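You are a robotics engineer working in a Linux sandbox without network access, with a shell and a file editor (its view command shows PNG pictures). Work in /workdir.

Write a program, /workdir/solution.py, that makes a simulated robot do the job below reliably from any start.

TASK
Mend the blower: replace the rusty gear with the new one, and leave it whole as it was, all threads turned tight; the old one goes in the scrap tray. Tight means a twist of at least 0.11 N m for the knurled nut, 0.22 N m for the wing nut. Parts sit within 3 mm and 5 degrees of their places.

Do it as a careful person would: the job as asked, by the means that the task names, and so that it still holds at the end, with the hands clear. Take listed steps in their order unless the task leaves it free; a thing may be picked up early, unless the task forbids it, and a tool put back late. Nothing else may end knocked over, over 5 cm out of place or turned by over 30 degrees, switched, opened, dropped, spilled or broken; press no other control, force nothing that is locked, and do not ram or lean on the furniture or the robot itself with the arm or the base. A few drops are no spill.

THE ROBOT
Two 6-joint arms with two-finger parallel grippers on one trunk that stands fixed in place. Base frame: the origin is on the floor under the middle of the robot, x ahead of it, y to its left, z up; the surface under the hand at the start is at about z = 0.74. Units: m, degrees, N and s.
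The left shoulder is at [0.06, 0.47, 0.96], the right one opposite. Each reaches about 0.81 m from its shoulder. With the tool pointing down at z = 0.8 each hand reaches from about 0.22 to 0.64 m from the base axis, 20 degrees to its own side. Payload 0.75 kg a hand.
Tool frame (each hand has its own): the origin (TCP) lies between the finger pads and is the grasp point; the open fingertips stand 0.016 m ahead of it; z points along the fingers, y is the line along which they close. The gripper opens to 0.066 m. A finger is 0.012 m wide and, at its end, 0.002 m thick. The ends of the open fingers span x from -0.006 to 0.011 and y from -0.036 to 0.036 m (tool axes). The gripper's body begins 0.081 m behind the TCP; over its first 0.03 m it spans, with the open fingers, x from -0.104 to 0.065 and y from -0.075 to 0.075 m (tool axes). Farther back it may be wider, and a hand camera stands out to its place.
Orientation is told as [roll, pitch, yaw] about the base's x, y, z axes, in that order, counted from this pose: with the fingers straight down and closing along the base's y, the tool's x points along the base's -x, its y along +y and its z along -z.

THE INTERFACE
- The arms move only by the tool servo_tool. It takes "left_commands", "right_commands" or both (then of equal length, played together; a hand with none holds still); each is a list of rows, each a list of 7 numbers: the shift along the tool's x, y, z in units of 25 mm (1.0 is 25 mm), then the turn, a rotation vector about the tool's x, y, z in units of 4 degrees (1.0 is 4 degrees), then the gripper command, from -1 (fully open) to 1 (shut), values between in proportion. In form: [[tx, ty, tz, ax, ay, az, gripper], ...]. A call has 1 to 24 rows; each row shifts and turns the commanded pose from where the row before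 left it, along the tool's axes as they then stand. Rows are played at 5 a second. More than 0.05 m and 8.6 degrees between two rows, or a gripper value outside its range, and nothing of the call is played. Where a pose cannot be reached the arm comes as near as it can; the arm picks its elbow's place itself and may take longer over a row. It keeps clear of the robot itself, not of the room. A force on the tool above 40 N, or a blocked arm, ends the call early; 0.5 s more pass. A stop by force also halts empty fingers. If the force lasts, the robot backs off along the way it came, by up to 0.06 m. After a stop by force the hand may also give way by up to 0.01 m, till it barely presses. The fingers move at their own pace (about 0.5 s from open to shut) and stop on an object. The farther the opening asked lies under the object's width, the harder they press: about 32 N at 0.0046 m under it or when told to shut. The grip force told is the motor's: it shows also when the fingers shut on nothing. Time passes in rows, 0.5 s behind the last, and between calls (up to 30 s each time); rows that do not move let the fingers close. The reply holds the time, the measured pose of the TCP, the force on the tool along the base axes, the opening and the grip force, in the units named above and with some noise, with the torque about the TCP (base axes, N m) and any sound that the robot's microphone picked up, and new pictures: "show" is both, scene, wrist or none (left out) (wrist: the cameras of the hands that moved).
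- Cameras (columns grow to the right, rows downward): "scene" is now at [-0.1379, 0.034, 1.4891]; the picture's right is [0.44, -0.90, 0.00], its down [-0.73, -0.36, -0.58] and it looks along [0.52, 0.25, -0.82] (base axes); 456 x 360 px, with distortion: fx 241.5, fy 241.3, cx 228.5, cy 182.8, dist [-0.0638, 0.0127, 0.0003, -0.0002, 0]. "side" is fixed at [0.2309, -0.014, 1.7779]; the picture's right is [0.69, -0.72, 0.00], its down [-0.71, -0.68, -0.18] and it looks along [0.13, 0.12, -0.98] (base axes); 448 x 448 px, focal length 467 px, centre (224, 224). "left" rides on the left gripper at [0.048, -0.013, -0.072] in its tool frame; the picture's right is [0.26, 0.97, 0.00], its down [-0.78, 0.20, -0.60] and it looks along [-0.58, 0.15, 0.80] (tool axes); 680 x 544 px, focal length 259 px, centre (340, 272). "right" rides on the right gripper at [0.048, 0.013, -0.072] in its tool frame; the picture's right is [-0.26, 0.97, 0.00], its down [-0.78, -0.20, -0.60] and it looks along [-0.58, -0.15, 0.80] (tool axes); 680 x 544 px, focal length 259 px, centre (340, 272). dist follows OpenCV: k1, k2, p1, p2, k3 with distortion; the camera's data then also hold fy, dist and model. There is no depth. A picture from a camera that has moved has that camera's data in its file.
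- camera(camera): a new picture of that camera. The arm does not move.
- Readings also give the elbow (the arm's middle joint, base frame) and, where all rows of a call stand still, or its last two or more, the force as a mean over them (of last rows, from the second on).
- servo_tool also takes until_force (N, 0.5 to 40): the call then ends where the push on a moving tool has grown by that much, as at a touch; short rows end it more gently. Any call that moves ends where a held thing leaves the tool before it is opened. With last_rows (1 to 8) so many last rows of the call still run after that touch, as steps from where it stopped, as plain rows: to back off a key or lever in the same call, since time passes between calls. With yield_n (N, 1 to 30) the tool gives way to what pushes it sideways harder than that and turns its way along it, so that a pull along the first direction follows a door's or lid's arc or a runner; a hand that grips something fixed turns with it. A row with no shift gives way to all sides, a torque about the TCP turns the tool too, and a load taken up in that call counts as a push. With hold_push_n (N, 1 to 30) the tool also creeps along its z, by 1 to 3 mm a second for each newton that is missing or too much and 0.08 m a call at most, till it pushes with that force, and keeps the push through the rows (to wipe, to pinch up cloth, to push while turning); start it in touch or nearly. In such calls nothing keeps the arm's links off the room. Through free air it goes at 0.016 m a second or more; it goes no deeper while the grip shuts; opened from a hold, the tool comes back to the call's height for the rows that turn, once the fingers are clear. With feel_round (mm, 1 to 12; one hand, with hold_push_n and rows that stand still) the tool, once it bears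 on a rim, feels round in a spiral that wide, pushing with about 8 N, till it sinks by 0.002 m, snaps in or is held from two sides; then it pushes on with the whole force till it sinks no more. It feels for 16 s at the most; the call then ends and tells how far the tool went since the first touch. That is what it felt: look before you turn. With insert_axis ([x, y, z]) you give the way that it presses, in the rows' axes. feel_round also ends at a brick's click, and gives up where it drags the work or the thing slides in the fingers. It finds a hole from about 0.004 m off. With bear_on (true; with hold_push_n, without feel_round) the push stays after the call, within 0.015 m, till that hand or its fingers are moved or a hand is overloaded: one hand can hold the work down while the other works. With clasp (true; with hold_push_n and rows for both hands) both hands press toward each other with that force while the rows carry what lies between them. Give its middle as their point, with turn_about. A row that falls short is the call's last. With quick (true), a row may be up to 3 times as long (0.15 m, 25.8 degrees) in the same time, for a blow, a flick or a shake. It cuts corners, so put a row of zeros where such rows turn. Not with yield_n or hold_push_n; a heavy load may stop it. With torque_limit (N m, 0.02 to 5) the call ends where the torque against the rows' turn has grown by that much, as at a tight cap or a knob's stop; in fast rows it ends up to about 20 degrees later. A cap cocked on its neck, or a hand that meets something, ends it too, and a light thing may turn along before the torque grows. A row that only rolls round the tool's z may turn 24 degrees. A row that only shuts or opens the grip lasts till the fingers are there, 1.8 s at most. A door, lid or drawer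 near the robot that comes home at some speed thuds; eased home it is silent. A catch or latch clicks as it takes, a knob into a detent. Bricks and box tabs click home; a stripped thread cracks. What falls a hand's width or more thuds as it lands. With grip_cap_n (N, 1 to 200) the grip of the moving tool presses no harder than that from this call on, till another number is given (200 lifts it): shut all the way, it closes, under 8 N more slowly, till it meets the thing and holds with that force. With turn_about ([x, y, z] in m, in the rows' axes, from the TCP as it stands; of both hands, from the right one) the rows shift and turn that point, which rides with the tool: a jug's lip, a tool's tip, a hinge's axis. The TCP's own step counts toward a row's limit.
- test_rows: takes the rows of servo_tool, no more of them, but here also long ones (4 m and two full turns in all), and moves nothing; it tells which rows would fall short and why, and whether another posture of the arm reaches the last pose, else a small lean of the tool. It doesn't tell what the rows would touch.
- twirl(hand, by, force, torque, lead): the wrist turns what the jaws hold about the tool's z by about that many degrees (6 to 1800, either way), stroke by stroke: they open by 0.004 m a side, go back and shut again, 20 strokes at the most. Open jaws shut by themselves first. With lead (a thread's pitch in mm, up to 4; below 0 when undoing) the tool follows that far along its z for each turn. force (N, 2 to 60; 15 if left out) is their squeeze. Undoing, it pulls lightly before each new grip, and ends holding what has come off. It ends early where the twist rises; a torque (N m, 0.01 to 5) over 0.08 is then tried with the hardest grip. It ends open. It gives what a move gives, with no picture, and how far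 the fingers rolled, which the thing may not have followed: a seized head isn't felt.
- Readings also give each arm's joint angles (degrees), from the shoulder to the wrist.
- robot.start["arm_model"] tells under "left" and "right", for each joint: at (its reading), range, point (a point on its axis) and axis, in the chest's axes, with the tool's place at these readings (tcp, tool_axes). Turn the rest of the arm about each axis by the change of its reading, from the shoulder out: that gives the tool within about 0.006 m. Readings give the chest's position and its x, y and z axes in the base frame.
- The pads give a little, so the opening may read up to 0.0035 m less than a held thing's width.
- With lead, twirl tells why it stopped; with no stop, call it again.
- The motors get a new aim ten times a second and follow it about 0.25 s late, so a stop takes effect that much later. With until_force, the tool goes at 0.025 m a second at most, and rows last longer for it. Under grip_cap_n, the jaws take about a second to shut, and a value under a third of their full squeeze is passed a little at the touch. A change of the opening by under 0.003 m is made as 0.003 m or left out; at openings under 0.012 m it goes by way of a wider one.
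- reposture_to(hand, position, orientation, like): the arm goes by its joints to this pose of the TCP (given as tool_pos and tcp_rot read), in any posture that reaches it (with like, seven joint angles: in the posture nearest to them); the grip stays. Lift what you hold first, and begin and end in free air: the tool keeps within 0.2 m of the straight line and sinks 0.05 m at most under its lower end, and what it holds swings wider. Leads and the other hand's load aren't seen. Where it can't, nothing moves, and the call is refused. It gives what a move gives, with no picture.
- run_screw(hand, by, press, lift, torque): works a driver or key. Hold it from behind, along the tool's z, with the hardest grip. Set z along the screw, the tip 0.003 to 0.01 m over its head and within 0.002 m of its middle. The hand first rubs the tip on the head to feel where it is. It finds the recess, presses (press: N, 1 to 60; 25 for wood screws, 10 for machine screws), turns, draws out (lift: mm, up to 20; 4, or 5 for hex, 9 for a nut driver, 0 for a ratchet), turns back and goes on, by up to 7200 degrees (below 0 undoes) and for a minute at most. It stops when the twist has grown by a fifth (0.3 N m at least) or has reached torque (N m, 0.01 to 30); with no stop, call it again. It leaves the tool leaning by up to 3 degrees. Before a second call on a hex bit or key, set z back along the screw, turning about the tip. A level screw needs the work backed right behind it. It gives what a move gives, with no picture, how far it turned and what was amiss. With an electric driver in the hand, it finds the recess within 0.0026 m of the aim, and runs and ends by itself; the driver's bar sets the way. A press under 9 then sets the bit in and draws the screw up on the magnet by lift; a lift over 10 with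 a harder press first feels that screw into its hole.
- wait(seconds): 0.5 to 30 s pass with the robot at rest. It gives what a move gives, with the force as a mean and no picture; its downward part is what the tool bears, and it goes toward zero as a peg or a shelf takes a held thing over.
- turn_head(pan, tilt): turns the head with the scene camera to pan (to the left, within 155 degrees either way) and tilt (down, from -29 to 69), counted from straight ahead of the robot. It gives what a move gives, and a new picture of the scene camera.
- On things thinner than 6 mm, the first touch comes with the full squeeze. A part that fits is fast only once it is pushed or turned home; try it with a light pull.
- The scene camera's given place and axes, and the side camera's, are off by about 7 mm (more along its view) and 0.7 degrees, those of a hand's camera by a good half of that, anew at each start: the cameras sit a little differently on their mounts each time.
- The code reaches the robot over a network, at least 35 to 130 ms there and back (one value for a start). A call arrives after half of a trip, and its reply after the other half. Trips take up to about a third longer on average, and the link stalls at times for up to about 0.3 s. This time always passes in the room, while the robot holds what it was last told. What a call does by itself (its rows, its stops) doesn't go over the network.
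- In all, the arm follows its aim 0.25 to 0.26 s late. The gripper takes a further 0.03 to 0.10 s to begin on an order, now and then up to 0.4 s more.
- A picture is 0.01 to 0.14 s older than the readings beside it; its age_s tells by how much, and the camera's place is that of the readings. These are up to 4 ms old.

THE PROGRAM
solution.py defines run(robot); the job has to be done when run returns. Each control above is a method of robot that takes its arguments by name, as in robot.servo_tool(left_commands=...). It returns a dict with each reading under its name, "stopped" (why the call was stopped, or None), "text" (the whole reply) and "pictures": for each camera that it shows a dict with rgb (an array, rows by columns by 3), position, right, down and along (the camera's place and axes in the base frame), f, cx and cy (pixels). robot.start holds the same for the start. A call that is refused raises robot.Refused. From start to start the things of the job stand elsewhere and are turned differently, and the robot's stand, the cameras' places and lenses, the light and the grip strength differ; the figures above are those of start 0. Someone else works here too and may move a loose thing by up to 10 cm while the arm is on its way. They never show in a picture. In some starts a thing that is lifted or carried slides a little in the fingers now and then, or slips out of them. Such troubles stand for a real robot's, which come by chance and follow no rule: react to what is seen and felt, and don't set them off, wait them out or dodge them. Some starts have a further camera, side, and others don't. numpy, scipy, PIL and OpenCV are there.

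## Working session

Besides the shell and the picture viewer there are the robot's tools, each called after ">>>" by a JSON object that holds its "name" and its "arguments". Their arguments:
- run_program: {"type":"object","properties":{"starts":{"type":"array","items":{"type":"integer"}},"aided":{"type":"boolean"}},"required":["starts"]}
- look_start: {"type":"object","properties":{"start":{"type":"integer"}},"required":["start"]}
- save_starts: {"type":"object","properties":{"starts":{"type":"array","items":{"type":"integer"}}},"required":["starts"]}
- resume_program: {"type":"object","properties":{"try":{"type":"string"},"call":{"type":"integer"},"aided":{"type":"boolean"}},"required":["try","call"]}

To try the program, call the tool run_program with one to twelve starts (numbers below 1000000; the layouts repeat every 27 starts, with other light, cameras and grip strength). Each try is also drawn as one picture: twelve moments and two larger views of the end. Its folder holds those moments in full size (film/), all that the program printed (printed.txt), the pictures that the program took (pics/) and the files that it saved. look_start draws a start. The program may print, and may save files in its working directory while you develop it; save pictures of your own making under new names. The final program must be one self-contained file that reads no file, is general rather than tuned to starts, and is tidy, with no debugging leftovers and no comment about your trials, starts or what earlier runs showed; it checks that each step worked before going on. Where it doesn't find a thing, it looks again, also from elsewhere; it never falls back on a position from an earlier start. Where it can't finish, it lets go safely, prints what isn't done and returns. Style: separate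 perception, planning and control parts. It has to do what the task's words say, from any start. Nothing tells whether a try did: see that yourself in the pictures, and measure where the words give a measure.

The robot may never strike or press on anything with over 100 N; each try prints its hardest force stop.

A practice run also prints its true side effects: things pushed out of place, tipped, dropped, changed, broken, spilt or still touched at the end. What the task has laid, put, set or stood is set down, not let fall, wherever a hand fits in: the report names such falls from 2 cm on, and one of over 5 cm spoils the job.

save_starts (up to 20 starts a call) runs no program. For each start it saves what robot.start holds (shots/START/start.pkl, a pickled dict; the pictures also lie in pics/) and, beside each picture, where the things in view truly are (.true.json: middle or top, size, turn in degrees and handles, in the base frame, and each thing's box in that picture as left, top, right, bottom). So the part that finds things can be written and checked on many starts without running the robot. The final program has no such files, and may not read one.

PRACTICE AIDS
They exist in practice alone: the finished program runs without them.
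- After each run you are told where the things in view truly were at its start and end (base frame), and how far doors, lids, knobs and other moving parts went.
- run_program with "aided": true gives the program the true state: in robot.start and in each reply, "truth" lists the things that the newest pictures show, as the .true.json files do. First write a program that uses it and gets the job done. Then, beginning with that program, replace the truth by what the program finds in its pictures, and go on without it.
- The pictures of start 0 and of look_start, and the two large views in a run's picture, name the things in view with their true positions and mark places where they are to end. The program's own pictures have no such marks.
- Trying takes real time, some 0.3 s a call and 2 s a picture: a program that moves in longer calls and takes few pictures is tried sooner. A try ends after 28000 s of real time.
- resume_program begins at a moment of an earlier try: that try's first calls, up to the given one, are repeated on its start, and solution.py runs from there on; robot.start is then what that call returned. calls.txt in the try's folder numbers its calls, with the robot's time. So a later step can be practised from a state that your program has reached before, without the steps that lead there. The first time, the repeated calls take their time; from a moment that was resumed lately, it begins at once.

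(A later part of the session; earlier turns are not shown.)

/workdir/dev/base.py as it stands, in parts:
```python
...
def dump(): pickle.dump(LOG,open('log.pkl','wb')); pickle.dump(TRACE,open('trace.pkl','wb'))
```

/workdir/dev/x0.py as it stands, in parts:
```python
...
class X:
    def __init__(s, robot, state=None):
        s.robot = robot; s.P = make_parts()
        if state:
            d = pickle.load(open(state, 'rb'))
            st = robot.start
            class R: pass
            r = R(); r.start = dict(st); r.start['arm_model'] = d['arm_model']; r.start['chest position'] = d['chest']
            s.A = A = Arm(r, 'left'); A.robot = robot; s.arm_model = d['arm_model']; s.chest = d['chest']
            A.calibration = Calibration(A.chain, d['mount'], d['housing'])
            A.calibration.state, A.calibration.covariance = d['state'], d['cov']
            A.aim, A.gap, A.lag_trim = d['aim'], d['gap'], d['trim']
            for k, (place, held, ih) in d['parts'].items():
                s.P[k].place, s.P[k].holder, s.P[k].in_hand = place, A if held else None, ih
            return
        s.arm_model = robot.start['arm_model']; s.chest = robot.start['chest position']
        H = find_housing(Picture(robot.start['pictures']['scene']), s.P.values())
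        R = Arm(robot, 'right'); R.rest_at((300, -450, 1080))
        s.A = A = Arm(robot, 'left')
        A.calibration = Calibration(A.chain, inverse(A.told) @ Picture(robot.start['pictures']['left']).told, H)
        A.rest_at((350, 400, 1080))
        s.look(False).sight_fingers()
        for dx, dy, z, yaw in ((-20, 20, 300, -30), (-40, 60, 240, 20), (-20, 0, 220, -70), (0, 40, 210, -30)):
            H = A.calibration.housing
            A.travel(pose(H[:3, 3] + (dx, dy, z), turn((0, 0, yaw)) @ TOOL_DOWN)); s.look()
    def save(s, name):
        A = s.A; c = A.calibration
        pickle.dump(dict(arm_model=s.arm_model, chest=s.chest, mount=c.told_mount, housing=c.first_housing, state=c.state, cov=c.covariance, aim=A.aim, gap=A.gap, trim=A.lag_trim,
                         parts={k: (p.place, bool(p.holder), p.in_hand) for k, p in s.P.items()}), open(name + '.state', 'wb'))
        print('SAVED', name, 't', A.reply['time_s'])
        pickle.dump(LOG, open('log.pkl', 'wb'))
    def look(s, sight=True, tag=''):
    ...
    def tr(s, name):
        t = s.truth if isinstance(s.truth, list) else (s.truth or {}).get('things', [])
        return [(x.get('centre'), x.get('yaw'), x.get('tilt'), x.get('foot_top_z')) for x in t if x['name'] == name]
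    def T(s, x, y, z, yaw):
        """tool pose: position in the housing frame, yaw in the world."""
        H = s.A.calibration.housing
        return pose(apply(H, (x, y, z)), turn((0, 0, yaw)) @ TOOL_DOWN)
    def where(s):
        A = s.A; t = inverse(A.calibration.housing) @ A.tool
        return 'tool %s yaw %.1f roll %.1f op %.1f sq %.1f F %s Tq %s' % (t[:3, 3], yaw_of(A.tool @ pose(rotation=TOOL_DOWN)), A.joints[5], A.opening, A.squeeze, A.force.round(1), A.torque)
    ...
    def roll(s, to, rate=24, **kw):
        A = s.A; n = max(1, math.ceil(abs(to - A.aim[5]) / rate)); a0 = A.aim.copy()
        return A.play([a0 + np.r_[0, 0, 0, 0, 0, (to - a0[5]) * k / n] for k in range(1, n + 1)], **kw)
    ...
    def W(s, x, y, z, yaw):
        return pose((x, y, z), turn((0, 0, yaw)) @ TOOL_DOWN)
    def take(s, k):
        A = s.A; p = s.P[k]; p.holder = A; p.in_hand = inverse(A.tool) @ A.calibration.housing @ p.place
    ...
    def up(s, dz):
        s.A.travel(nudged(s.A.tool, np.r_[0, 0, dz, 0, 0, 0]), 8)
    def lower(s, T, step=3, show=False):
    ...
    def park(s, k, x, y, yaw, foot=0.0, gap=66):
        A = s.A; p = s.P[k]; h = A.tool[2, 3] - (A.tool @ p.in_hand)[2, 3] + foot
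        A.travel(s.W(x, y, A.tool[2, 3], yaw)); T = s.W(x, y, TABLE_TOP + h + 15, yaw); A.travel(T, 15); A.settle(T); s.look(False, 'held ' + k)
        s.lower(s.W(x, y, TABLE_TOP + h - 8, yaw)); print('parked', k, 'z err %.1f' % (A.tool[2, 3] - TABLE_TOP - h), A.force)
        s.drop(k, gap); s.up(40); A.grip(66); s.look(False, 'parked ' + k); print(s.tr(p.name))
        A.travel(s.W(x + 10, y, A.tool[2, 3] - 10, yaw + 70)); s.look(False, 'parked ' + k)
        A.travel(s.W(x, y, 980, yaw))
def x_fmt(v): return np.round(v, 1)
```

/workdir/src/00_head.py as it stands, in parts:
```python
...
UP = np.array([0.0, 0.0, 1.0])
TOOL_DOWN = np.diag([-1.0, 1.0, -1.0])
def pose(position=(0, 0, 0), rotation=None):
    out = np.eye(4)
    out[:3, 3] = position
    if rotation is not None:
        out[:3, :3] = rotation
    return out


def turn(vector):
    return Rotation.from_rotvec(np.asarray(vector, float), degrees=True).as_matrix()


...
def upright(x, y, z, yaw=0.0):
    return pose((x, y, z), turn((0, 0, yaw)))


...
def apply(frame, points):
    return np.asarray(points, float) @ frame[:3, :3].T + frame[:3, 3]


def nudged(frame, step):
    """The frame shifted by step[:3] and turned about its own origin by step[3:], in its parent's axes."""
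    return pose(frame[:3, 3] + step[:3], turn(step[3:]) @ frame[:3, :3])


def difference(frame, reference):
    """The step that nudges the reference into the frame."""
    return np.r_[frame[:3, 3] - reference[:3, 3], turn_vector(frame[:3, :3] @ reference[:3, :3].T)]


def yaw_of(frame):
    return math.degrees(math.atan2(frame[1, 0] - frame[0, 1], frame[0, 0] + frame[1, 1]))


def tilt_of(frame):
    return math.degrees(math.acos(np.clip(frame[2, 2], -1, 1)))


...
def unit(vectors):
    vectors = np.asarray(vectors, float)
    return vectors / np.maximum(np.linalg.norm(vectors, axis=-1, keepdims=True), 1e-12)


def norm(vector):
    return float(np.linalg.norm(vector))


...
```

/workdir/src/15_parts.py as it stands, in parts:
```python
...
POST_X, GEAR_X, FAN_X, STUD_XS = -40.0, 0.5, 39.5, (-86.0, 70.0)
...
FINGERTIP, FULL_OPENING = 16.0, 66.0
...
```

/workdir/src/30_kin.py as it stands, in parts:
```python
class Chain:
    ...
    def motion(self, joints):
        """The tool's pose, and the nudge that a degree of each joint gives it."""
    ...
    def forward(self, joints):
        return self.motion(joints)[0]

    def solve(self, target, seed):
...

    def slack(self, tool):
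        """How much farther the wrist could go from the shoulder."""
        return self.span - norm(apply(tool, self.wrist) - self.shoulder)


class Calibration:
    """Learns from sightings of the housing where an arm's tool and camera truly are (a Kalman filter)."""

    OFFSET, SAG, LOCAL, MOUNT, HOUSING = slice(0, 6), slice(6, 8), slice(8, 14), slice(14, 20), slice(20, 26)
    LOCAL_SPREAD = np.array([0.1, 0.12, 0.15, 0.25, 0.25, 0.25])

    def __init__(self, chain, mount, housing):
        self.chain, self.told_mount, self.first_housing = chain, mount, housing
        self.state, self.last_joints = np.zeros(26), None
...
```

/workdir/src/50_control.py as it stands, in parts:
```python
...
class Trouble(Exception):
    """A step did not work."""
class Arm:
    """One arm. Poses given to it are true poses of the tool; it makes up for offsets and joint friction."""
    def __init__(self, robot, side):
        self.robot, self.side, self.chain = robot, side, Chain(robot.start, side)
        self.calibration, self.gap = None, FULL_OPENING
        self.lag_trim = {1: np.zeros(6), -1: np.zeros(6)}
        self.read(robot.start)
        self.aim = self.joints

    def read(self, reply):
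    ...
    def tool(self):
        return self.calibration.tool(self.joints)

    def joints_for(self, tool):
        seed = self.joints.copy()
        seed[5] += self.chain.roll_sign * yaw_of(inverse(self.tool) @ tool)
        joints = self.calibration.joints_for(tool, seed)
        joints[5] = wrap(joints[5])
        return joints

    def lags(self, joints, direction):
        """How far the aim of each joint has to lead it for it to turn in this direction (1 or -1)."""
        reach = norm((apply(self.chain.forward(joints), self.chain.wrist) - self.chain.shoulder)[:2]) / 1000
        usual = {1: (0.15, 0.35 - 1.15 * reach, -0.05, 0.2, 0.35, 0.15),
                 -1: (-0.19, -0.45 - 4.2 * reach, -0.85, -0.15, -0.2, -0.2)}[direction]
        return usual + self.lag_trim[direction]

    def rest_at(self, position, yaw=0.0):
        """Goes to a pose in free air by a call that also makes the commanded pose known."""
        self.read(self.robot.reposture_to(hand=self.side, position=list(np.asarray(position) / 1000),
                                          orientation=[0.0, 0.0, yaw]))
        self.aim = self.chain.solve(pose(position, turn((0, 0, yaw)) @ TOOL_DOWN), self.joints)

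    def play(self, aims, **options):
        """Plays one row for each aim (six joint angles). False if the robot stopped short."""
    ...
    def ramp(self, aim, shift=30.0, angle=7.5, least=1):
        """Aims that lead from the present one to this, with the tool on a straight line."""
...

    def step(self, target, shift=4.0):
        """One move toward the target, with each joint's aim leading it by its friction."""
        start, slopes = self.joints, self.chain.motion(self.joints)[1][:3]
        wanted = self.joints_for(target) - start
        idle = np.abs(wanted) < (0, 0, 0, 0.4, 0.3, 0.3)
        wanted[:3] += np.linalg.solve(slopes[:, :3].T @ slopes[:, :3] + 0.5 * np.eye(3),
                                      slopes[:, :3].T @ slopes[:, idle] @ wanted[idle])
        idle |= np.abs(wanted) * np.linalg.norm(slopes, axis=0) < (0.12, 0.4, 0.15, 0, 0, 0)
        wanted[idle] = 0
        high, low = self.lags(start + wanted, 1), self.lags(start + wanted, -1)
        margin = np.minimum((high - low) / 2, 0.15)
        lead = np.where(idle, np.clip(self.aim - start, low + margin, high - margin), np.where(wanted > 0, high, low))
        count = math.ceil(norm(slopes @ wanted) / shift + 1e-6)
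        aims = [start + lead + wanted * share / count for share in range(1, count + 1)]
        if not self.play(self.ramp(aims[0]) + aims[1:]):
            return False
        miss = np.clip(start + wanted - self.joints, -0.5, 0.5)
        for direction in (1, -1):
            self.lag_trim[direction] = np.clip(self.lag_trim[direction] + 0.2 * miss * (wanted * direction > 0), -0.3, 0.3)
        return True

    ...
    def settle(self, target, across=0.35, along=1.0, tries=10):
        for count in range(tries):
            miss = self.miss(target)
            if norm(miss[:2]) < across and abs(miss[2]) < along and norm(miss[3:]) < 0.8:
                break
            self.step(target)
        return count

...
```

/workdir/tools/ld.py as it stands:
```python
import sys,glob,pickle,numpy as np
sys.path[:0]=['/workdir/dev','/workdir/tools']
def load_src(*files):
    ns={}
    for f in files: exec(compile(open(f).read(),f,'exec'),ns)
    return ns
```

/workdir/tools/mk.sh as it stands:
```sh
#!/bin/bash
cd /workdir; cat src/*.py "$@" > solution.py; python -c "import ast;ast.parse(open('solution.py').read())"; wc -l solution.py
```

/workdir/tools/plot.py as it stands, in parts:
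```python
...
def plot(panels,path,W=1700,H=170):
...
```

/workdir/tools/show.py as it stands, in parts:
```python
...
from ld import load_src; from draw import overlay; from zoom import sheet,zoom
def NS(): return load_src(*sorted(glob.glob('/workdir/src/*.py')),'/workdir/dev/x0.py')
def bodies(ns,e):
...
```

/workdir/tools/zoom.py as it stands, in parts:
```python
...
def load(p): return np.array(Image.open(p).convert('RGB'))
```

>>> {"name": "run_program", "arguments": {"starts": [2], "aided": true}}

```text
start 2: the program ran to its end; ended at 302 s after 321 calls; force stops 0; side effects: none; picture: runs/019_start2/film.png
truly, at the start (base frame, m): blower housing middle [0.433, 0.096, 0.81], turned -91.0 degrees; new gear middle [0.287, 0.276, 0.757], turned -43.0 degrees; crank wheel middle [0.433, 0.156, 0.836], turned -91.0 degrees; gear bridge middle [0.433, 0.124, 0.83], turned -91.0 degrees; crank middle [0.395, 0.156, 0.886], turned 179.0 degrees; knurled nut middle [0.433, 0.156, 0.879], turned -91.0 degrees; wing nut middle [0.434, 0.202, 0.846], turned -91.0 degrees; wing nut middle [0.432, 0.046, 0.846], turned -91.0 degrees; rusty gear middle [0.433, 0.115, 0.808], turned -91.0 degrees; tray top [0.359, -0.24, 0.744], turned -87.0 degrees; scrap tray middle [0.359, -0.24, 0.754], turned -87.0 degrees
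truly, at the end (base frame, m): blower housing middle [0.433, 0.096, 0.81], turned -91.0 degrees; new gear middle [0.287, 0.276, 0.757], turned -43.0 degrees; crank wheel middle [0.433, 0.156, 0.836], turned -91.0 degrees; gear bridge middle [0.433, 0.124, 0.83], turned -91.0 degrees; crank middle [0.395, 0.156, 0.886], turned 179.0 degrees; knurled nut middle [0.433, 0.156, 0.879], turned -91.0 degrees; wing nut middle [0.434, 0.202, 0.846], turned -91.0 degrees; wing nut middle [0.432, 0.046, 0.846], turned -91.0 degrees; rusty gear middle [0.433, 0.115, 0.808], turned -91.0 degrees; tray top [0.359, -0.24, 0.744], turned -87.0 degrees; scrap tray middle [0.359, -0.24, 0.754], turned -87.0 degrees
450 0 r [1.  0.8 0.6 0.5 0.3 0.7 0.3 0.4 1.2] t [1.4 0.4 0.5 0.7 0.2 0.6 0.5 0.4 0.3] z [1.1 1.  0.5 0.4 0.6 0.7 0.6 1.1 0.5] rot [0.1 0.1 0.1]
450 1 r [0.4 0.5 0.4 1.1 0.8 0.7 0.7 0.7 0.2] t [1.5 0.4 0.3 0.4 0.3 0.6 0.6 0.7 0.6] z [2.7 0.7 1.3 0.8 1.  0.6 0.9 0.3 0.5] rot [0.1 0.5 0.1]
545 0 r [1.5 2.1 1.3 1.5 0.8 0.4 1.1 1.3 1.4] t [1.3 0.8 0.7 0.3 0.5 0.1 0.4 0.6 0.2] z [0.9 2.2 0.8 1.8 1.1 0.9 1.5 3.1 2. ] rot [0.1 0.5 0.1]
545 1 r [1.8 1.2 1.1 0.9 1.  1.2 0.5 0.9 0.7] t [1.1 0.3 0.6 0.5 0.3 0.6 0.6 0.5 0.4] z [2.2 2.7 0.8 1.4 1.3 0.5 1.3 1.7 0.7] rot [0.1 0.3 0.1]
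570 0 r [1.8 1.2 1.4 1.1 1.6 0.7 1.3 1.4 0.2] t [1.5 0.4 0.6 0.8 0.6 0.6 0.3 0.3 0.4] z [5.3 2.2 2.3 1.9 3.3 2.1 1.6 1.3 2.1] rot [0.1 0.4 0.2]
570 1 r [2.2 1.6 0.9 1.1 0.8 0.7 0.4 0.6 0.2] t [1.4 0.9 0.6 0.6 0.8 0.7 0.4 0.6 0.7] z [5.9 1.9 2.1 0.9 1.1 1.2 1.1 1.1 1.2] rot [0.1 0.3 0.2]
590 0 r [4.7 1.1 1.7 2.1 1.1 0.9 1.1 0.9 1. ] t [1.  0.9 0.4 0.9 0.5 0.4 0.5 0.3 0.4] z [15.1  5.4  3.7  4.3  3.2  2.   3.2  3.3  2.8] rot [0.  0.4 0.1]
590 1 r [5.9 2.9 1.  3.  1.5 1.4 1.6 2.2 2.3] t [1.3 1.2 0.3 0.9 0.9 0.6 0.6 0.4 0.5] z [22.3 10.4  7.3  6.2  1.8  4.   2.1  1.9  3.2] rot [0.1 1.3 0.2]
```

```bash
cd /workdir && python -c "
import pickle,numpy as np
np.set_printoptions(precision=2,suppress=True,linewidth=200)
R,L=pickle.load(open('runs/019_start2/R.pkl','rb'))
print('wanted(4) moved(4) lead(4) miss r t z rot, q1 q2'); print(L[192:216]); print(L[224:240])"
```

```text
wanted(4) moved(4) lead(4) miss r t z rot, q1 q2
[[ 0.04  0.    0.   -0.94  0.12  0.84 -2.68  1.    0.01  0.07 -1.9   0.25  0.69  0.15 -3.5  -0.08 60.33 26.53]
 [-0.01 -0.11  2.04 -1.99  0.03 -0.31  3.47 -2.52 -0.04  0.27 -1.68  0.78  2.99  0.71  5.4  -0.72 60.01 30.  ]
 [-0.2   0.    0.   -0.89 -0.06  0.32 -0.07 -0.61 -0.23 -0.05 -1.61  0.49  2.63  1.47  4.3  -0.36 60.33 29.92]
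 [-0.14  0.    0.   -0.53 -0.1   0.07  0.15 -0.72 -0.27 -0.11 -1.76  0.69  0.79  0.28  2.8   0.14 60.4  30.08]
 [-0.03  0.    0.   -0.16 -0.05  0.05 -0.28  0.14 -0.25 -0.17 -1.49  0.39  0.4  -0.04 -0.6   0.22 60.45 29.8 ]
 [ 0.    0.21  0.17 -0.4  -0.01  0.22 -0.11 -0.03 -0.24 -0.17 -1.2   0.02  0.33 -0.33 -1.4   0.14 60.67 29.69]
 [ 0.03  0.26  0.33 -0.58 -0.01  0.17 -0.02 -0.37  0.12 -0.08 -0.85 -0.19 -0.71 -0.37 -2.8   0.36 60.84 29.67]
 [ 0.04  0.19  0.73 -0.72  0.12 -0.35  2.57 -1.87  0.03  0.45 -2.09  0.95  1.45  0.83  4.1   0.   60.49 32.24]
 [-0.19  0.    0.   -1.06 -0.    0.35 -1.06 -0.12 -0.34 -0.96 -2.21  0.53  1.94  1.83  8.7  -1.02 61.35 26.85]
 [-0.18  0.    0.   -0.39 -0.15 -0.19  0.13 -0.76 -0.37 -0.77 -2.33  0.9  -0.61  0.16  1.4  -0.19 61.15 26.98]
 [ 0.06 -0.02  0.53 -0.23  0.07  0.05  0.81  0.4   0.06 -0.84 -0.53  0.27  2.84 -0.09  2.1  -1.46 61.2  27.79]
 [ 0.01 -0.    0.18 -0.74  0.09 -0.13  0.52 -0.68 -0.02 -0.71 -0.87  0.2   2.02  0.53  0.5  -1.17 61.07 28.31]
 [-0.05 -0.    0.39 -0.79 -0.    0.27 -0.59  0.32 -0.14 -0.98  0.11 -0.9   1.61  0.49 -2.3  -1.17 61.34 27.73]
 [-0.05 -0.02  0.95 -1.24  0.04 -0.44  2.08 -2.47 -0.23 -0.56 -1.03  0.32 -0.57  0.79  1.6  -0.34 60.9  29.81]
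 [-0.08  0.    0.26 -0.15 -0.09  0.3  -0.81  0.59 -0.22 -0.85  0.05 -0.42 -0.84  0.32 -2.6  -0.41 61.2  28.99]
 [-0.03  0.    1.06 -0.9  -0.03 -0.13  1.16 -1.12 -0.22 -0.72 -0.05 -0.2  -0.89 -0.08 -0.9  -0.32 61.07 30.15]
 [-0.04  0.    0.   -0.57 -0.01  0.43 -1.71  0.57 -0.12 -0.92  0.04 -0.53  0.08  0.25 -3.5  -0.28 61.31 24.59]
 [-0.02 -0.17  2.15 -1.9   0.01 -0.67  3.7  -3.31 -0.15 -0.41 -1.51  0.87 -0.53  0.32  2.9   0.   60.64 28.28]
 [-0.08 -0.    0.22  0.12 -0.02  0.88 -2.22  1.76 -0.21 -1.3   0.93 -0.76 -1.39  0.61 -3.6  -0.42 61.52 26.07]
 [-0.06 -0.06  1.38 -1.   -0.04 -0.23  2.64 -1.84 -0.23 -1.12 -0.33  0.08  0.68  0.23  4.8  -0.99 61.29 28.71]
 [-0.02  0.    0.   -0.14 -0.02 -0.08  0.28 -0.2  -0.22 -1.04 -0.61  0.14  0.82 -0.02  2.9  -0.99 61.2  28.99]
 [ 0.    0.    0.   -0.16  0.01  0.18 -0.49  0.31 -0.23 -1.22 -0.13 -0.34  0.53  0.06 -0.3  -0.99 61.38 28.5 ]
 [-0.01 -0.    0.63 -0.74 -0.02 -0.12  0.58 -0.74 -0.22 -1.1  -0.08 -0.33 -0.25 -0.13 -1.5  -0.71 61.26 29.09]
 [ 0.01  0.    0.85 -0.81 -0.01 -0.05  1.08 -1.03 -0.19 -1.04 -0.31 -0.11 -0.09 -0.28  0.6  -0.71 61.21 30.17]]
[[-0.19  0.    0.   -1.07  0.01  0.07 -0.08 -0.86 -0.37 -1.94 -1.89  0.05  4.32  1.94 17.1  -2.16 62.34 26.52]
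 [-0.19  0.    0.   -0.62 -0.16 -0.3   0.73 -1.43 -0.39 -1.64 -2.62  0.86  1.27  0.01 11.9  -1.17 62.04 27.25]
 [-0.13  0.    0.   -0.39 -0.25  0.14 -0.27  0.05 -0.28 -1.78 -2.35  0.42  2.22 -1.01  7.9  -1.08 62.17 26.98]
 [ 0.1   0.    0.   -0.32  0.09  0.38 -1.7   0.46  0.07 -2.16 -0.65 -0.36 -1.17 -0.15  0.   -0.22 62.56 25.28]
 [ 0.01 -0.02  0.52 -0.32  0.01 -0.79  3.53 -2.24  0.08 -1.4  -3.26  1.56  1.57  0.08  7.8  -0.72 61.77 28.81]
 [-0.01  0.    0.   -0.23  0.06  0.24 -0.76  0.6   0.01 -1.64 -2.5   0.73  1.47  0.52  3.8  -0.8  62.01 28.05]
 [-0.05  0.    0.   -0.21 -0.   -0.09 -0.27 -0.36 -0.14 -1.55 -2.22  0.88 -0.9   0.5  -1.5  -0.08 61.92 27.77]
 [-0.05 -0.    0.87 -0.73  0.02 -0.09  1.84 -0.44 -0.21 -1.46 -1.22  0.59  3.87  0.64  4.1  -1.39 61.83 29.61]
 [-0.11  0.    0.   -0.84 -0.05  0.11 -2.51  0.7  -0.17 -2.55  1.23 -1.2   0.32  1.04  7.1  -1.11 62.93 23.42]
 [-0.1   0.    0.   -0.05 -0.05 -0.38  1.95 -1.35 -0.22 -2.16 -0.72  0.1   1.24  0.41  7.3  -1.33 62.55 25.37]
 [ 0.04  0.    0.   -0.07  0.01  0.06 -0.08  0.02  0.09 -2.22 -0.64  0.01  0.4  -0.25  3.5  -1.33 62.61 25.29]
 [ 0.02  0.    0.   -0.06  0.14  0.09 -0.21  0.13 -0.02 -2.31 -0.43 -0.17  0.29  1.17  0.3  -1.33 62.69 25.08]
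 [-0.11 -0.02  0.46 -0.47 -0.01 -0.36  1.28 -0.91 -0.2  -1.97 -1.24  0.27  0.69  1.12  0.7  -1.33 62.33 26.35]
 [-0.11 -0.01  0.36 -0.45 -0.02 -0.07  0.45 -0.38 -0.29 -1.9  -1.33  0.2   0.76  0.91 -0.2  -1.33 62.26 26.8 ]
 [-0.09 -0.01  0.63 -0.73 -0.09 -0.06  1.34 -0.55 -0.28 -1.85 -0.95  0.02  3.35 -0.05  3.1  -2.06 62.2  28.14]
 [ 0.    0.    0.   -0.48 -0.05  0.1  -0.23 -0.28 -0.23 -1.95 -0.72 -0.18  1.76 -0.64  0.   -1.65 62.3  27.91]]
```

```bash
cd /workdir && cat > tools/lay.py <<'EOF'
import json,pickle,numpy as np
def layout(s):
    T={}
    for c in ['scene','left','right','side']:
        try: t=json.load(open(f'/workdir/shots/{s}/pics/000_{c}.true.json'))
        except: continue
        for th in t['things']: T[th['name']]=th
    h=T['blower housing']; yaw=h['yaw']; u=np.array([np.cos(np.radians(yaw)),np.sin(np.radians(yaw))]); o=np.array(h['centre'][:2])*1000-20*u
    return o,yaw,u,T
if __name__=='__main__':
  for s in range(27):
    o,yaw,u,T=layout(s); d=pickle.load(open(f'/workdir/shots/{s}/start.pkl','rb'))
    L=np.array(d['arm_model']['left']['point'][1][:2])*1000;R=np.array(d['arm_model']['right']['point'][1][:2])*1000
    f=lambda p:'%3d/%3d'%(np.linalg.norm(p-L),np.linalg.norm(p-R))
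    g=np.array(T['new gear']['centre'][:2])*1000; t=np.array(T['scrap tray']['centre'][:2])*1000
    print(s,o.round(),yaw,'far',f(o+70*u),'near',f(o-86*u),'gear',f(o),'new',g,f(g),'tray',t,T['scrap tray']['yaw'],f(t),d['chest position'][2])
EOF
python tools/lay.py
```

```text
0 [456. 214.] -62.0 far 533/755 near 398/838 gear 471/789 new [310. 410.] 257/914 tray [334. -68.] -80.0 603/486 0.9601
1 [416. 118.] -98.0 far 545/623 near 454/766 gear 500/687 new [458. 306.] 430/872 tray [ 433. -192.] -66.0 759/465 0.96
2 [433. 116.] -91.0 far 564/636 near 460/769 gear 514/694 new [287. 276.] 298/779 tray [ 359. -240.] -87.0 770/377 0.96
3 [405. 107.] -84.0 far 557/617 near 435/742 gear 500/672 new [577. 101.] 635/770 tray [ 363. -248.] -99.0 779/375 0.9601
4 [403.  72.] -86.0 far 582/586 near 459/712 gear 525/641 new [505. 270.] 487/863 tray [ 409. -175.] -80.0 733/456 0.9601
5 [457. 114.] -86.0 far 585/652 near 474/775 gear 532/705 new [490. 281.] 469/865 tray [ 524. -208.] -116.0 821/532 0.96
6 [370. 212.] -135.0 far 402/684 near 420/830 gear 403/749 new [407. 453.] 347/986 tray [330. -84.] -65.0 616/471 0.96
7 [442.  54.] -95.0 far 614/589 near 510/723 gear 564/648 new [490. 247.] 484/836 tray [ 476. -242.] -79.0 824/474 0.9599
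8 [489. 191.] -82.0 far 560/736 near 460/854 gear 512/787 new [444. 433.] 385/981 tray [460. -68.] -103.0 670/567 0.9601
9 [395. 106.] -109.0 far 531/597 near 459/750 gear 494/666 new [406. 339.] 369/879 tray [ 401. -210.] -89.0 760/428 0.96Traceback (most recent call last):
  File "/workdir/tools/lay.py", line 15, in <module>
    g=np.array(T['new gear']['centre'][:2])*1000; t=np.array(T['scrap tray']['centre'][:2])*1000
                                                             ~^^^^^^^^^^^^^^
KeyError: 'scrap tray'
```

```bash
cd /workdir && sed -i "s/    return o,yaw,u,T/    T.setdefault('scrap tray',dict(centre=[0,0],yaw=0)); T.setdefault('new gear',dict(centre=[0,0],yaw=0))\n    return o,yaw,u,T/" tools/lay.py && python tools/lay.py | tail -17 | cut -d' ' -f1-40
```

```text
10 [383. 253.] -120.0 far 399/722 near 392/877 gear 388/792 new [301. 505.] 243/1004 tray [0 0] 0 473/473 0.9601
11 [403. 151.] -39.0 far 538/700 near 383/729 gear 469/709 new [416. 411.] 360/950 tray [ 423. -139.] -59.0 708/491 0.9601
12 [432. 111.] -92.0 far 566/630 near 463/764 gear 516/689 new [344. 308.] 326/828 tray [ 428. -215.] -115.0 777/447 0.96
13 [398.  65.] -123.0 far 552/562 near 508/718 gear 527/632 new [417. 334.] 382/879 tray [ 388. -219.] -96.0 763/413 0.96
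14 [385. 111.] -108.0 far 522/597 near 447/750 gear 484/665 new [304. 327.] 282/833 tray [ 400. -247.] -116.0 793/406 0.9599
15 [422. 149.] -137.0 far 482/649 near 499/799 gear 483/716 new [319. 451.] 259/956 tray [ 311. -130.] -95.0 650/422 0.96
16 [374.  34.] -109.0 far 580/525 near 492/677 gear 537/593 new [394. 238.] 406/782 tray [ 371. -244.] -74.0 778/384 0.9599
17 [397. 249.] -125.0 far 407/725 near 414/879 gear 403/794 new [420. 531.] 365/1063 tray [0 0] 0 473/473 0.9601
18 [458. 180.] -59.0 far 557/732 near 414/805 gear 492/762 new [354. 397.] 302/915 tray [ 336. -171.] -125.0 697/406 0.9601
19 [421.  81.] -76.0 far 592/613 near 457/720 gear 530/659 new [286. 335.] 263/836 tray [ 368. -252.] -124.0 784/377 0.9599
20 [427. 108.] -52.0 far 584/664 near 430/717 gear 515/684 new [414. 331.] 380/875 tray [ 393. -200.] -127.0 748/428 0.9599
21 [429. 119.] -103.0 far 548/629 near 471/777 gear 509/695 new [417. 307.] 392/855 tray [ 364. -233.] -69.0 765/385 0.9599
22 [425.  72.] -111.0 far 575/585 near 507/737 gear 540/653 new [466. 341.] 426/906 tray [0 0] 0 473/473 0.9599
23 [383. 182.] -112.0 far 461/657 near 412/813 gear 433/727 new [282. 413.] 229/910 tray [354. -97.] -110.0 638/474 0.96
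24 [415.  90.] -55.0 far 588/639 near 434/700 gear 519/663 new [373. 339.] 339/867 tray [ 447. -205.] -83.0 778/469 0.96
25 [459. 117.] -99.0 far 573/646 near 492/788 gear 532/709 new [533. 342.] 490/939 tray [ 409. -222.] -97.0 775/428 0.9601
26 [363.  36.] -86.0 far 590/533 near 457/661 gear 529/589 new [505. 268.] 488/861 tray [ 396. -236.] -82.0 781/409 0.9598
```

```bash
cd /workdir && cat > dev/x3.py <<'EOF'

import pickle
np.set_printoptions(precision=2, suppress=True, linewidth=200)
def run(robot):
    D = []
    A = Arm(robot, 'left'); A.calibration = Calibration(A.chain, np.eye(4), np.eye(4)); A.rest_at((350, 450, 1050))
    print(A.chain.wrist, A.chain.span, A.chain.points, A.chain.zero)
    def go(aims, tag):
        A.play(aims)
        D.append(dict(tag=(0, tag), aim=A.aim.copy(), q=A.joints.copy(), F=A.force))
    e = np.eye(6)
    for rad in (588, 588, 575):
        az = np.radians(10); T = pose((60 + rad * np.cos(az), 470 + rad * np.sin(az), 850), TOOL_DOWN)
        g = A.chain.solve(T, A.joints); sh = e[1] - e[4]
        go(A.ramp(g - 6 * sh + 12 * e[2]), 'far'); go(A.ramp(g - 6 * sh), 'arr')
        if len(D) > 10:
            for k in range(4): go([A.aim + 20 * e[5], A.aim - 0 * e[5]] * 2, 'wig')
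        for k in range(20): go([A.aim + 0.3 * sh], 'sh+')
        for k in range(6): go([A.aim + 0.3 * e[4]], 'p+')
        for k in range(6): go([A.aim - 0.3 * e[4]], 'p-')
        for k in range(6): go([A.aim + (20 * e[5] * j) * (-1) ** k for j in range(1, 8)], 'roll')
        for k in range(4):
            go(A.ramp(A.aim - 5 * sh, 10), 'ud'); go(A.ramp(A.aim + 5 * sh, 10), 'ud')
    pickle.dump((D, robot.start['arm_model'], robot.start['chest position']), open('D.pkl', 'wb'))
EOF
tools/mk.sh dev/x3.py; cat > /tmp/a.py <<'EOF'
import sys,pickle,glob; sys.path.insert(0,'/workdir/tools')
from ld import *; from plot import plot
ns=load_src(*sorted(glob.glob('/workdir/src/*.py')))
D,m,c=pickle.load(open(sys.argv[1]+'/D.pkl','rb')); ch=ns['Chain']({'arm_model':m,'chest position':c},'left')
marks=[(i,str(d['tag'][1])) for i,d in enumerate(D) if i==0 or D[i-1]['tag']!=d['tag']]
R=ns['turn']((0,0,10)); E=np.array([np.kron(np.eye(2),R.T)@ns['difference'](ch.forward(d['q']),ch.forward(d['aim'])) for d in D])
F=np.array([R.T@d['F'] for d in D]); L=np.array([d['aim']-d['q'] for d in D])
P=[(n,[E[:,j]],marks) for j,n in ((0,'radial'),(1,'tang'),(2,'z'),(4,'rot t'))]+[('lead%d'%j,[L[:,j]],marks) for j in (1,2,4)]
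plot(P,'/workdir/out/a.png',1900,200)
EOF
```

```text
885 solution.py
```

>>> {"name": "run_program", "arguments": {"starts": [2], "aided": true}}

```text
start 2: the program ran to its end; ended at 176 s after 153 calls; force stops 0; side effects: none; picture: runs/020_start2/film.png
truly, at the start (base frame, m): blower housing middle [0.433, 0.096, 0.81], turned -91.0 degrees; new gear middle [0.287, 0.276, 0.757], turned -43.0 degrees; crank wheel middle [0.433, 0.156, 0.836], turned -91.0 degrees; gear bridge middle [0.433, 0.124, 0.83], turned -91.0 degrees; crank middle [0.395, 0.156, 0.886], turned 179.0 degrees; knurled nut middle [0.433, 0.156, 0.879], turned -91.0 degrees; wing nut middle [0.434, 0.202, 0.846], turned -91.0 degrees; wing nut middle [0.432, 0.046, 0.846], turned -91.0 degrees; rusty gear middle [0.433, 0.115, 0.808], turned -91.0 degrees; tray top [0.359, -0.24, 0.744], turned -87.0 degrees; scrap tray middle [0.359, -0.24, 0.754], turned -87.0 degrees
truly, at the end (base frame, m): blower housing middle [0.433, 0.096, 0.81], turned -91.0 degrees; new gear middle [0.287, 0.276, 0.757], turned -43.0 degrees; crank wheel middle [0.433, 0.156, 0.836], turned -91.0 degrees; gear bridge middle [0.433, 0.124, 0.83], turned -91.0 degrees; crank middle [0.395, 0.156, 0.886], turned 179.0 degrees; knurled nut middle [0.433, 0.156, 0.879], turned -91.0 degrees; wing nut middle [0.434, 0.202, 0.846], turned -91.0 degrees; wing nut middle [0.432, 0.046, 0.846], turned -91.0 degrees; rusty gear middle [0.433, 0.115, 0.808], turned -91.0 degrees; tray top [0.359, -0.24, 0.744], turned -87.0 degrees; scrap tray middle [0.359, -0.24, 0.754], turned -87.0 degrees
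[  -0.04    0.02 -199.71] 605.8088776457508 [[  60.   470.   912. ]
 [  60.   470.   960. ]
 [ 123.8  416.7 1254.3]
 [ 277.3  288.5 1251.1]
 [ 354.   224.4 1249.4]
 [ 353.1  225.2 1144.7]] [39.87  4.54 86.4  -0.02 89.72 39.77]
```

```bash
cd /workdir && python /tmp/a.py runs/020_start2
```

```text
(no output)
```

View /workdir/out/a.png

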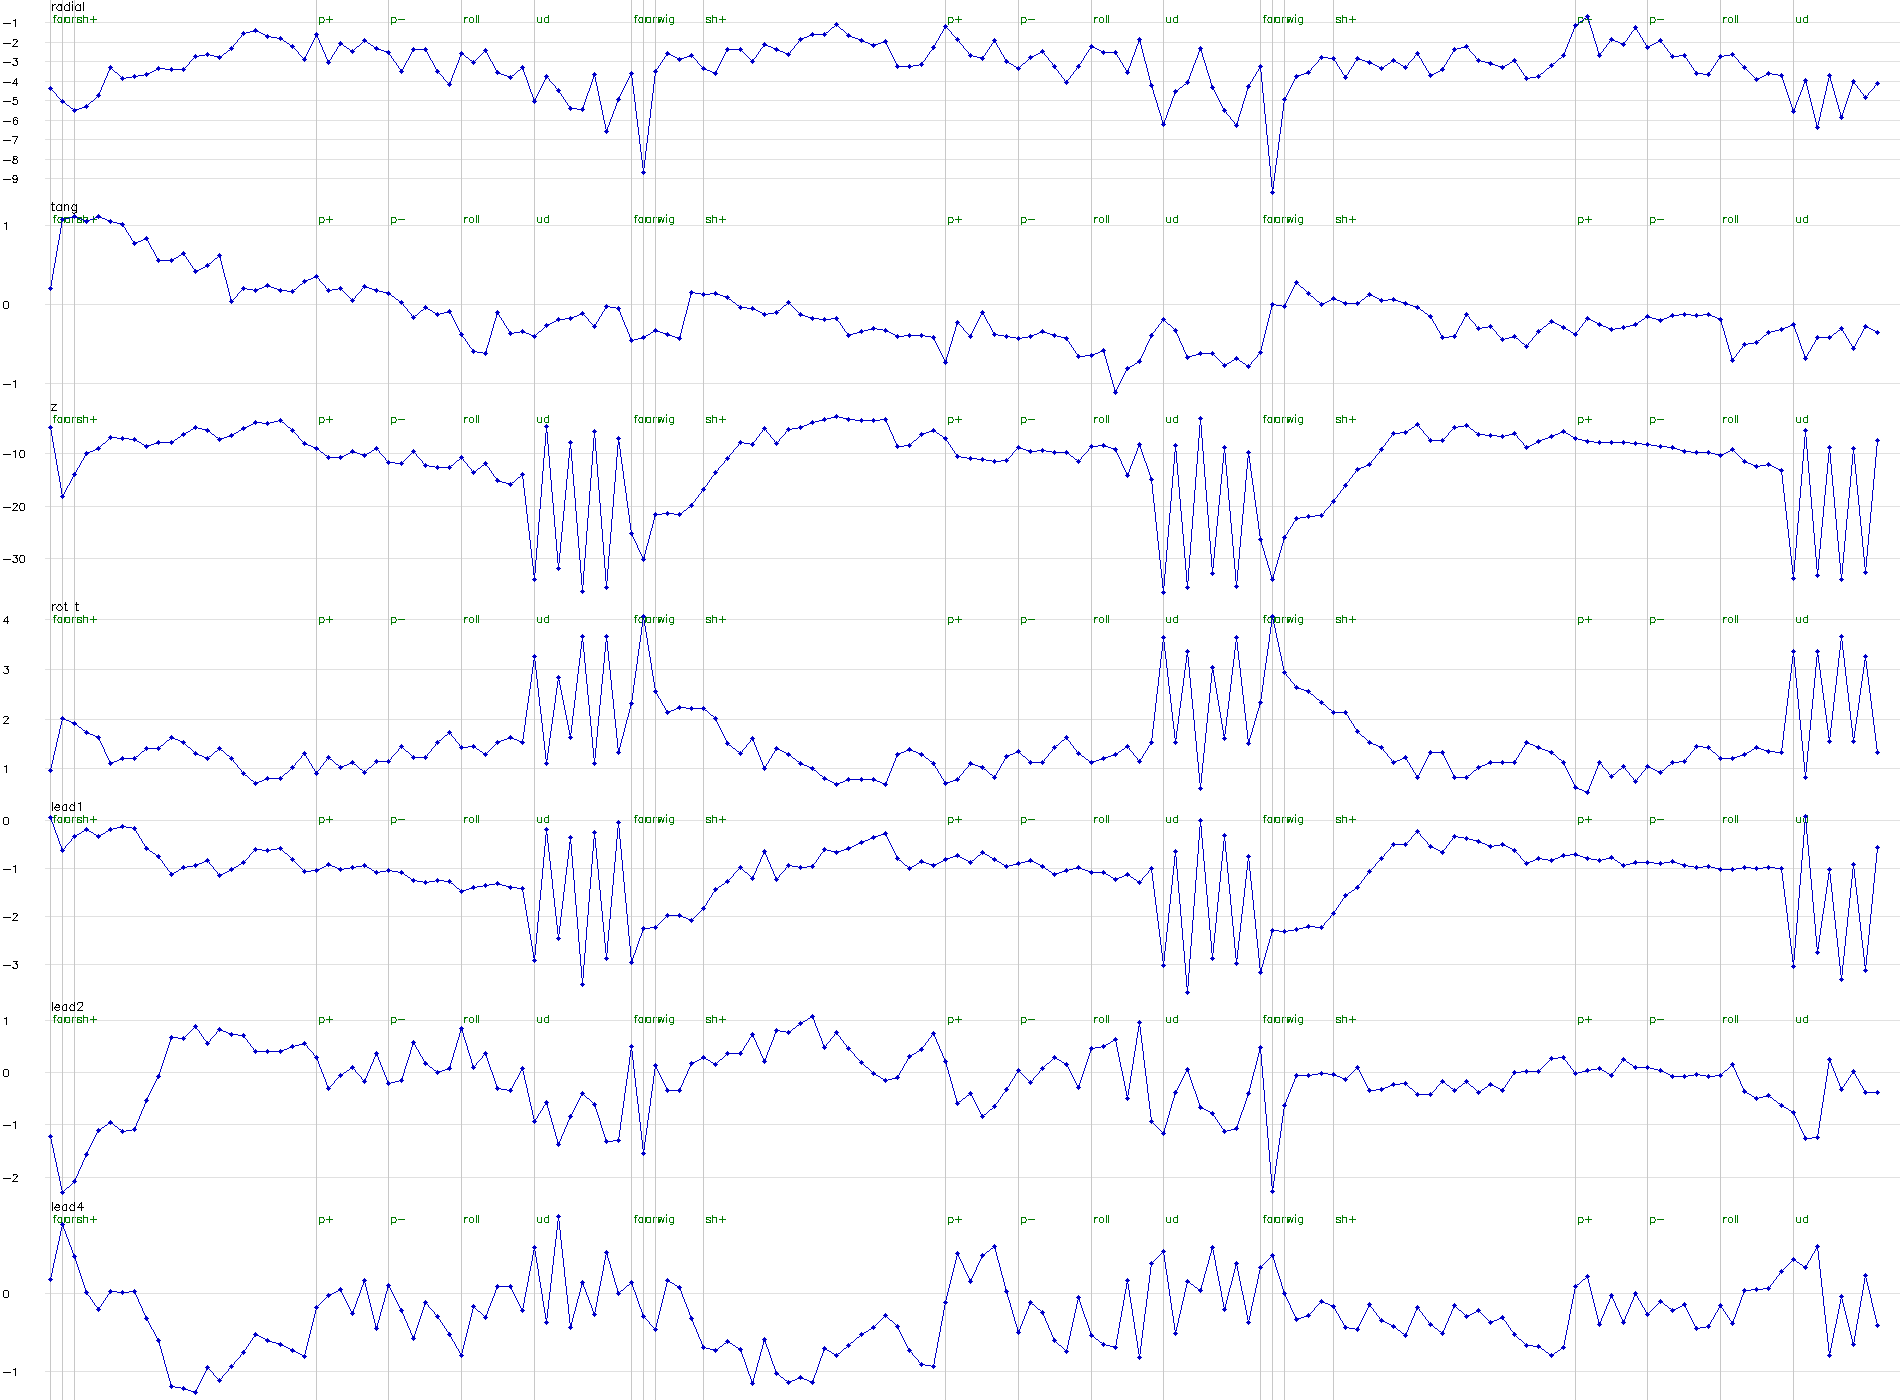

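```bash
cd /workdir && python - <<'EOF'
s=open('src/50_control.py').read()
a=s.index('    def lags('); b=s.index('    def rest_at(')
s=s[:a]+'''    def leads(self, joints, senses):
        """How far the aim of each joint has to lead it for it to turn in these senses (-1 to 1)."""
        reach = norm((apply(self.chain.forward(joints), self.chain.wrist) - self.chain.shoulder)[:2]) / 1000
        forward = np.array([0.14, 0.35 - 1.3 * reach, 0.1, 0.1, 0.3, 0.15])
        backward = np.array([-0.15, -0.45 - 4.0 * reach, -0.75, -0.1, -0.2, -0.2])
        return (forward + backward) / 2 + senses * (forward - backward) / 2

'''+s[b:]
a=s.index('    def step(')
s=s[:a]+'''    def step(self, target, **options):
        """One short move toward the target. Sideways errors are taken up by the stiff joints alone."""
        frame, slopes = self.chain.motion(self.joints)
        error = difference(self.chain.forward(self.joints_for(target)), frame)
        outward = unit(np.r_[(frame[:3, 3] - self.chain.shoulder)[:2], 0])
        error[:3] -= 0.3 * (error[:3] @ outward) * outward
        wanted = np.zeros(6)
        wanted[2] = np.linalg.solve(slopes, error * (0, 0, 1, 0, 0, 0))[2] * np.clip((self.joints[2] - 40) / 15, 0, 1)
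        wanted[[0, 1, 4]] = np.linalg.solve(slopes[:3, [0, 1, 4]], error[:3] - slopes[:3, 2] * wanted[2])
        wanted[5] = (error[5] - slopes[5] @ wanted) / slopes[5, 5]
        lead = self.aim - self.joints
        turning = np.abs(wanted) > (0.03, 0.12, 0.25, np.inf, np.inf, 0.3)
        senses = np.where(turning, np.sign(wanted), self.senses)
        edge = self.leads(self.joints, senses * (0.6, 0.75, 0.7, 0, 0, 1))
        jumps = turning & ((senses != self.senses) | (np.arange(6) == 0)) & (senses * (edge - lead) > 0)
        if jumps[1]:
            lead[4] = self.leads(self.joints, -0.7 * senses[1])[4]
        lead[jumps], self.senses = edge[jumps], senses
        wanted[5] *= turning[5]
        return self.play(self.ramp(self.joints + lead) [int(not jumps[1]):] + self.ramp_from(self.joints + lead, wanted), **options)

    def ramp_from(self, aim, change):
        count = math.ceil(max(norm(self.chain.motion(aim)[1][:3] @ change) / 8, abs(change[5]) / 6, 1e-6))
        return [aim + change * share / count for share in range(1, count + 1)]

    def miss(self, target):
        return difference(target, self.tool)

    def travel(self, target, shift=30.0):
        goal = self.joints_for(target)
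        self.senses = np.where(np.abs(goal - self.joints) > 1, np.sign(goal - self.joints), 0)
        if not self.play(self.ramp(goal + self.leads(goal, self.senses), shift)):
            raise Trouble(f'the {self.side} arm was stopped on its way')

    def grip(self, gap):
        self.gap = float(np.clip(gap, 0, FULL_OPENING))
        self.play([self.aim] * 2)
'''
s=s.replace("self.lag_trim = {1: np.zeros(6), -1: np.zeros(6)}","self.senses = np.zeros(6)")
s=s.replace("self.ramp(self.joints + lead) [int(not jumps[1]):] +","(self.ramp(self.joints + lead) if jumps[1] else []) +")
open('src/50_control.py','w').write(s)
s=open('src/30_kin.py').read()
a=s.index('    def slack('); b=s.index('class Calibration')
s=s[:a]+'''    def stretch(self, tool):
        """The distance from the shoulder to the wrist."""
        return norm(apply(tool, self.wrist) - self.shoulder)

    def leaned(self, tool, stretch):
        """The pose, leaned about the tool's origin as little as keeps the wrist within that distance."""
        axis = unit(np.cross(tool[:3, 3] - self.shoulder, UP))
        for angle in np.arange(0, 50, 0.1):
            if self.stretch(leaning := nudged(tool, np.r_[0, 0, 0, axis * angle])) <= stretch:
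                break
        return leaning


'''+s[b:]
open('src/30_kin.py','w').write(s)
s=open('dev/x0.py').read()
s=s.replace("A.aim, A.gap, A.lag_trim = d['aim'], d['gap'], d['trim']","A.aim, A.gap, A.senses = d['aim'], d['gap'], d.get('senses', np.zeros(6))").replace("trim=A.lag_trim","senses=A.senses")
s=s.replace("        return pose(apply(H, (x, y, z)), turn((0, 0, yaw)) @ TOOL_DOWN)","        return s.A.chain.leaned(pose(apply(H, (x, y, z)), turn((0, 0, yaw)) @ TOOL_DOWN), 590)")
s=s.replace("        return pose((x, y, z), turn((0, 0, yaw)) @ TOOL_DOWN)","        return s.A.chain.leaned(pose((x, y, z), turn((0, 0, yaw)) @ TOOL_DOWN), 590)")
s=s.replace("s.A.travel(nudged(s.A.tool, np.r_[0, 0, dz, 0, 0, 0]), 8)","s.A.travel(s.A.chain.leaned(nudged(s.A.tool, np.r_[0, 0, dz, 0, 0, 0]), 591), 8)")
s=s.replace("A.travel(T, 15); A.settle(T);","A.travel(T, 15);")
s=s.replace("def x_fmt","""    def down(s, T, small=2.5):
        A = s.A
        for k in range(12):
            h = A.tool[2, 3] - T[2, 3]
            if h < 0.9: break
            A.step(nudged(T, np.r_[0, 0, max(0, min(0.45 * h, h - small)), 0, 0, 0]))
            if A.force[2] > 11: break
        return k
def x_fmt""")
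open('dev/x0.py','w').write(s)
EOF
grep -n "56[0-9]\.[0-9] s" runs/016_start4/calls.txt | head; cat > dev/x2.py <<'EOF'

def run(robot):
    x = X(robot, '/workdir/runs/016_start4/h0.state'); A = x.A
    def wn(k): return [t for t in x.tr('wing nut') if (t[0][1] > 0.08) == (k == 0)]
    x.up(80); x.roll(A.aim[5] - 90); x.park('wing0', 420, 300, -40, foot=4, gap=40)
    for i, key in ((1, 'wing1'),):
        sx = STUD_XS[i]; hy = yaw_of(A.calibration.housing)
        A.travel(x.T(sx, 0, 200, hy)); x.look(); A.grip(32)
        for k in range(16):
            z = 112 + 0.6 * k
            T = x.T(sx, 0, z + 28, hy); A.travel(T, 10)
            if k == 0: x.look()
            T = x.T(sx, 0, z, hy); n = x.down(T); print('n', n, A.miss(T), 'tilt %.1f' % (180 - tilt_of(A.tool))); A.grip(0)
            x.roll(A.aim[5] + 180)
            x.look(k % 3 == 0); print(k, x.where(), wn(i))
            if k >= 10:
                T0 = A.tool
                for j in range(3):
                    A.step(nudged(T0, np.r_[0, 0, 3, 0, 0, 0])); print('   pull %.1f' % (A.tool[2, 3] - T0[2, 3]), A.force)
                    if A.force[2] < -10: break
                if A.tool[2, 3] - T0[2, 3] > 2 and A.force[2] > -10: break
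            A.grip(32); x.up(28); x.roll(A.aim[5] - 180)
        x.P[key].place = upright(sx, 0, 94 + 0.6 * k + 3); x.take(key); x.look(tag='held'); x.up(15); x.look(tag='held'); print(wn(i)); x.save('h%d' % i)
        x.up(60); x.roll(A.aim[5] - 90)
        x.park(key, 420, 300 + 70 * i, -40, gap=40)
    x.save('i')
EOF
tools/mk.sh dev/x0.py dev/x2.py
```

```text
507:507 560.3 s servo_tool
508:508 562.5 s servo_tool
509:509 562.5 s camera
510:510 563.3 s servo_tool
511:511 563.4 s camera
512:512 564.4 s servo_tool
513:513 564.5 s camera
514:514 567.3 s servo_tool
515:515 568.7 s servo_tool
996 solution.py
```

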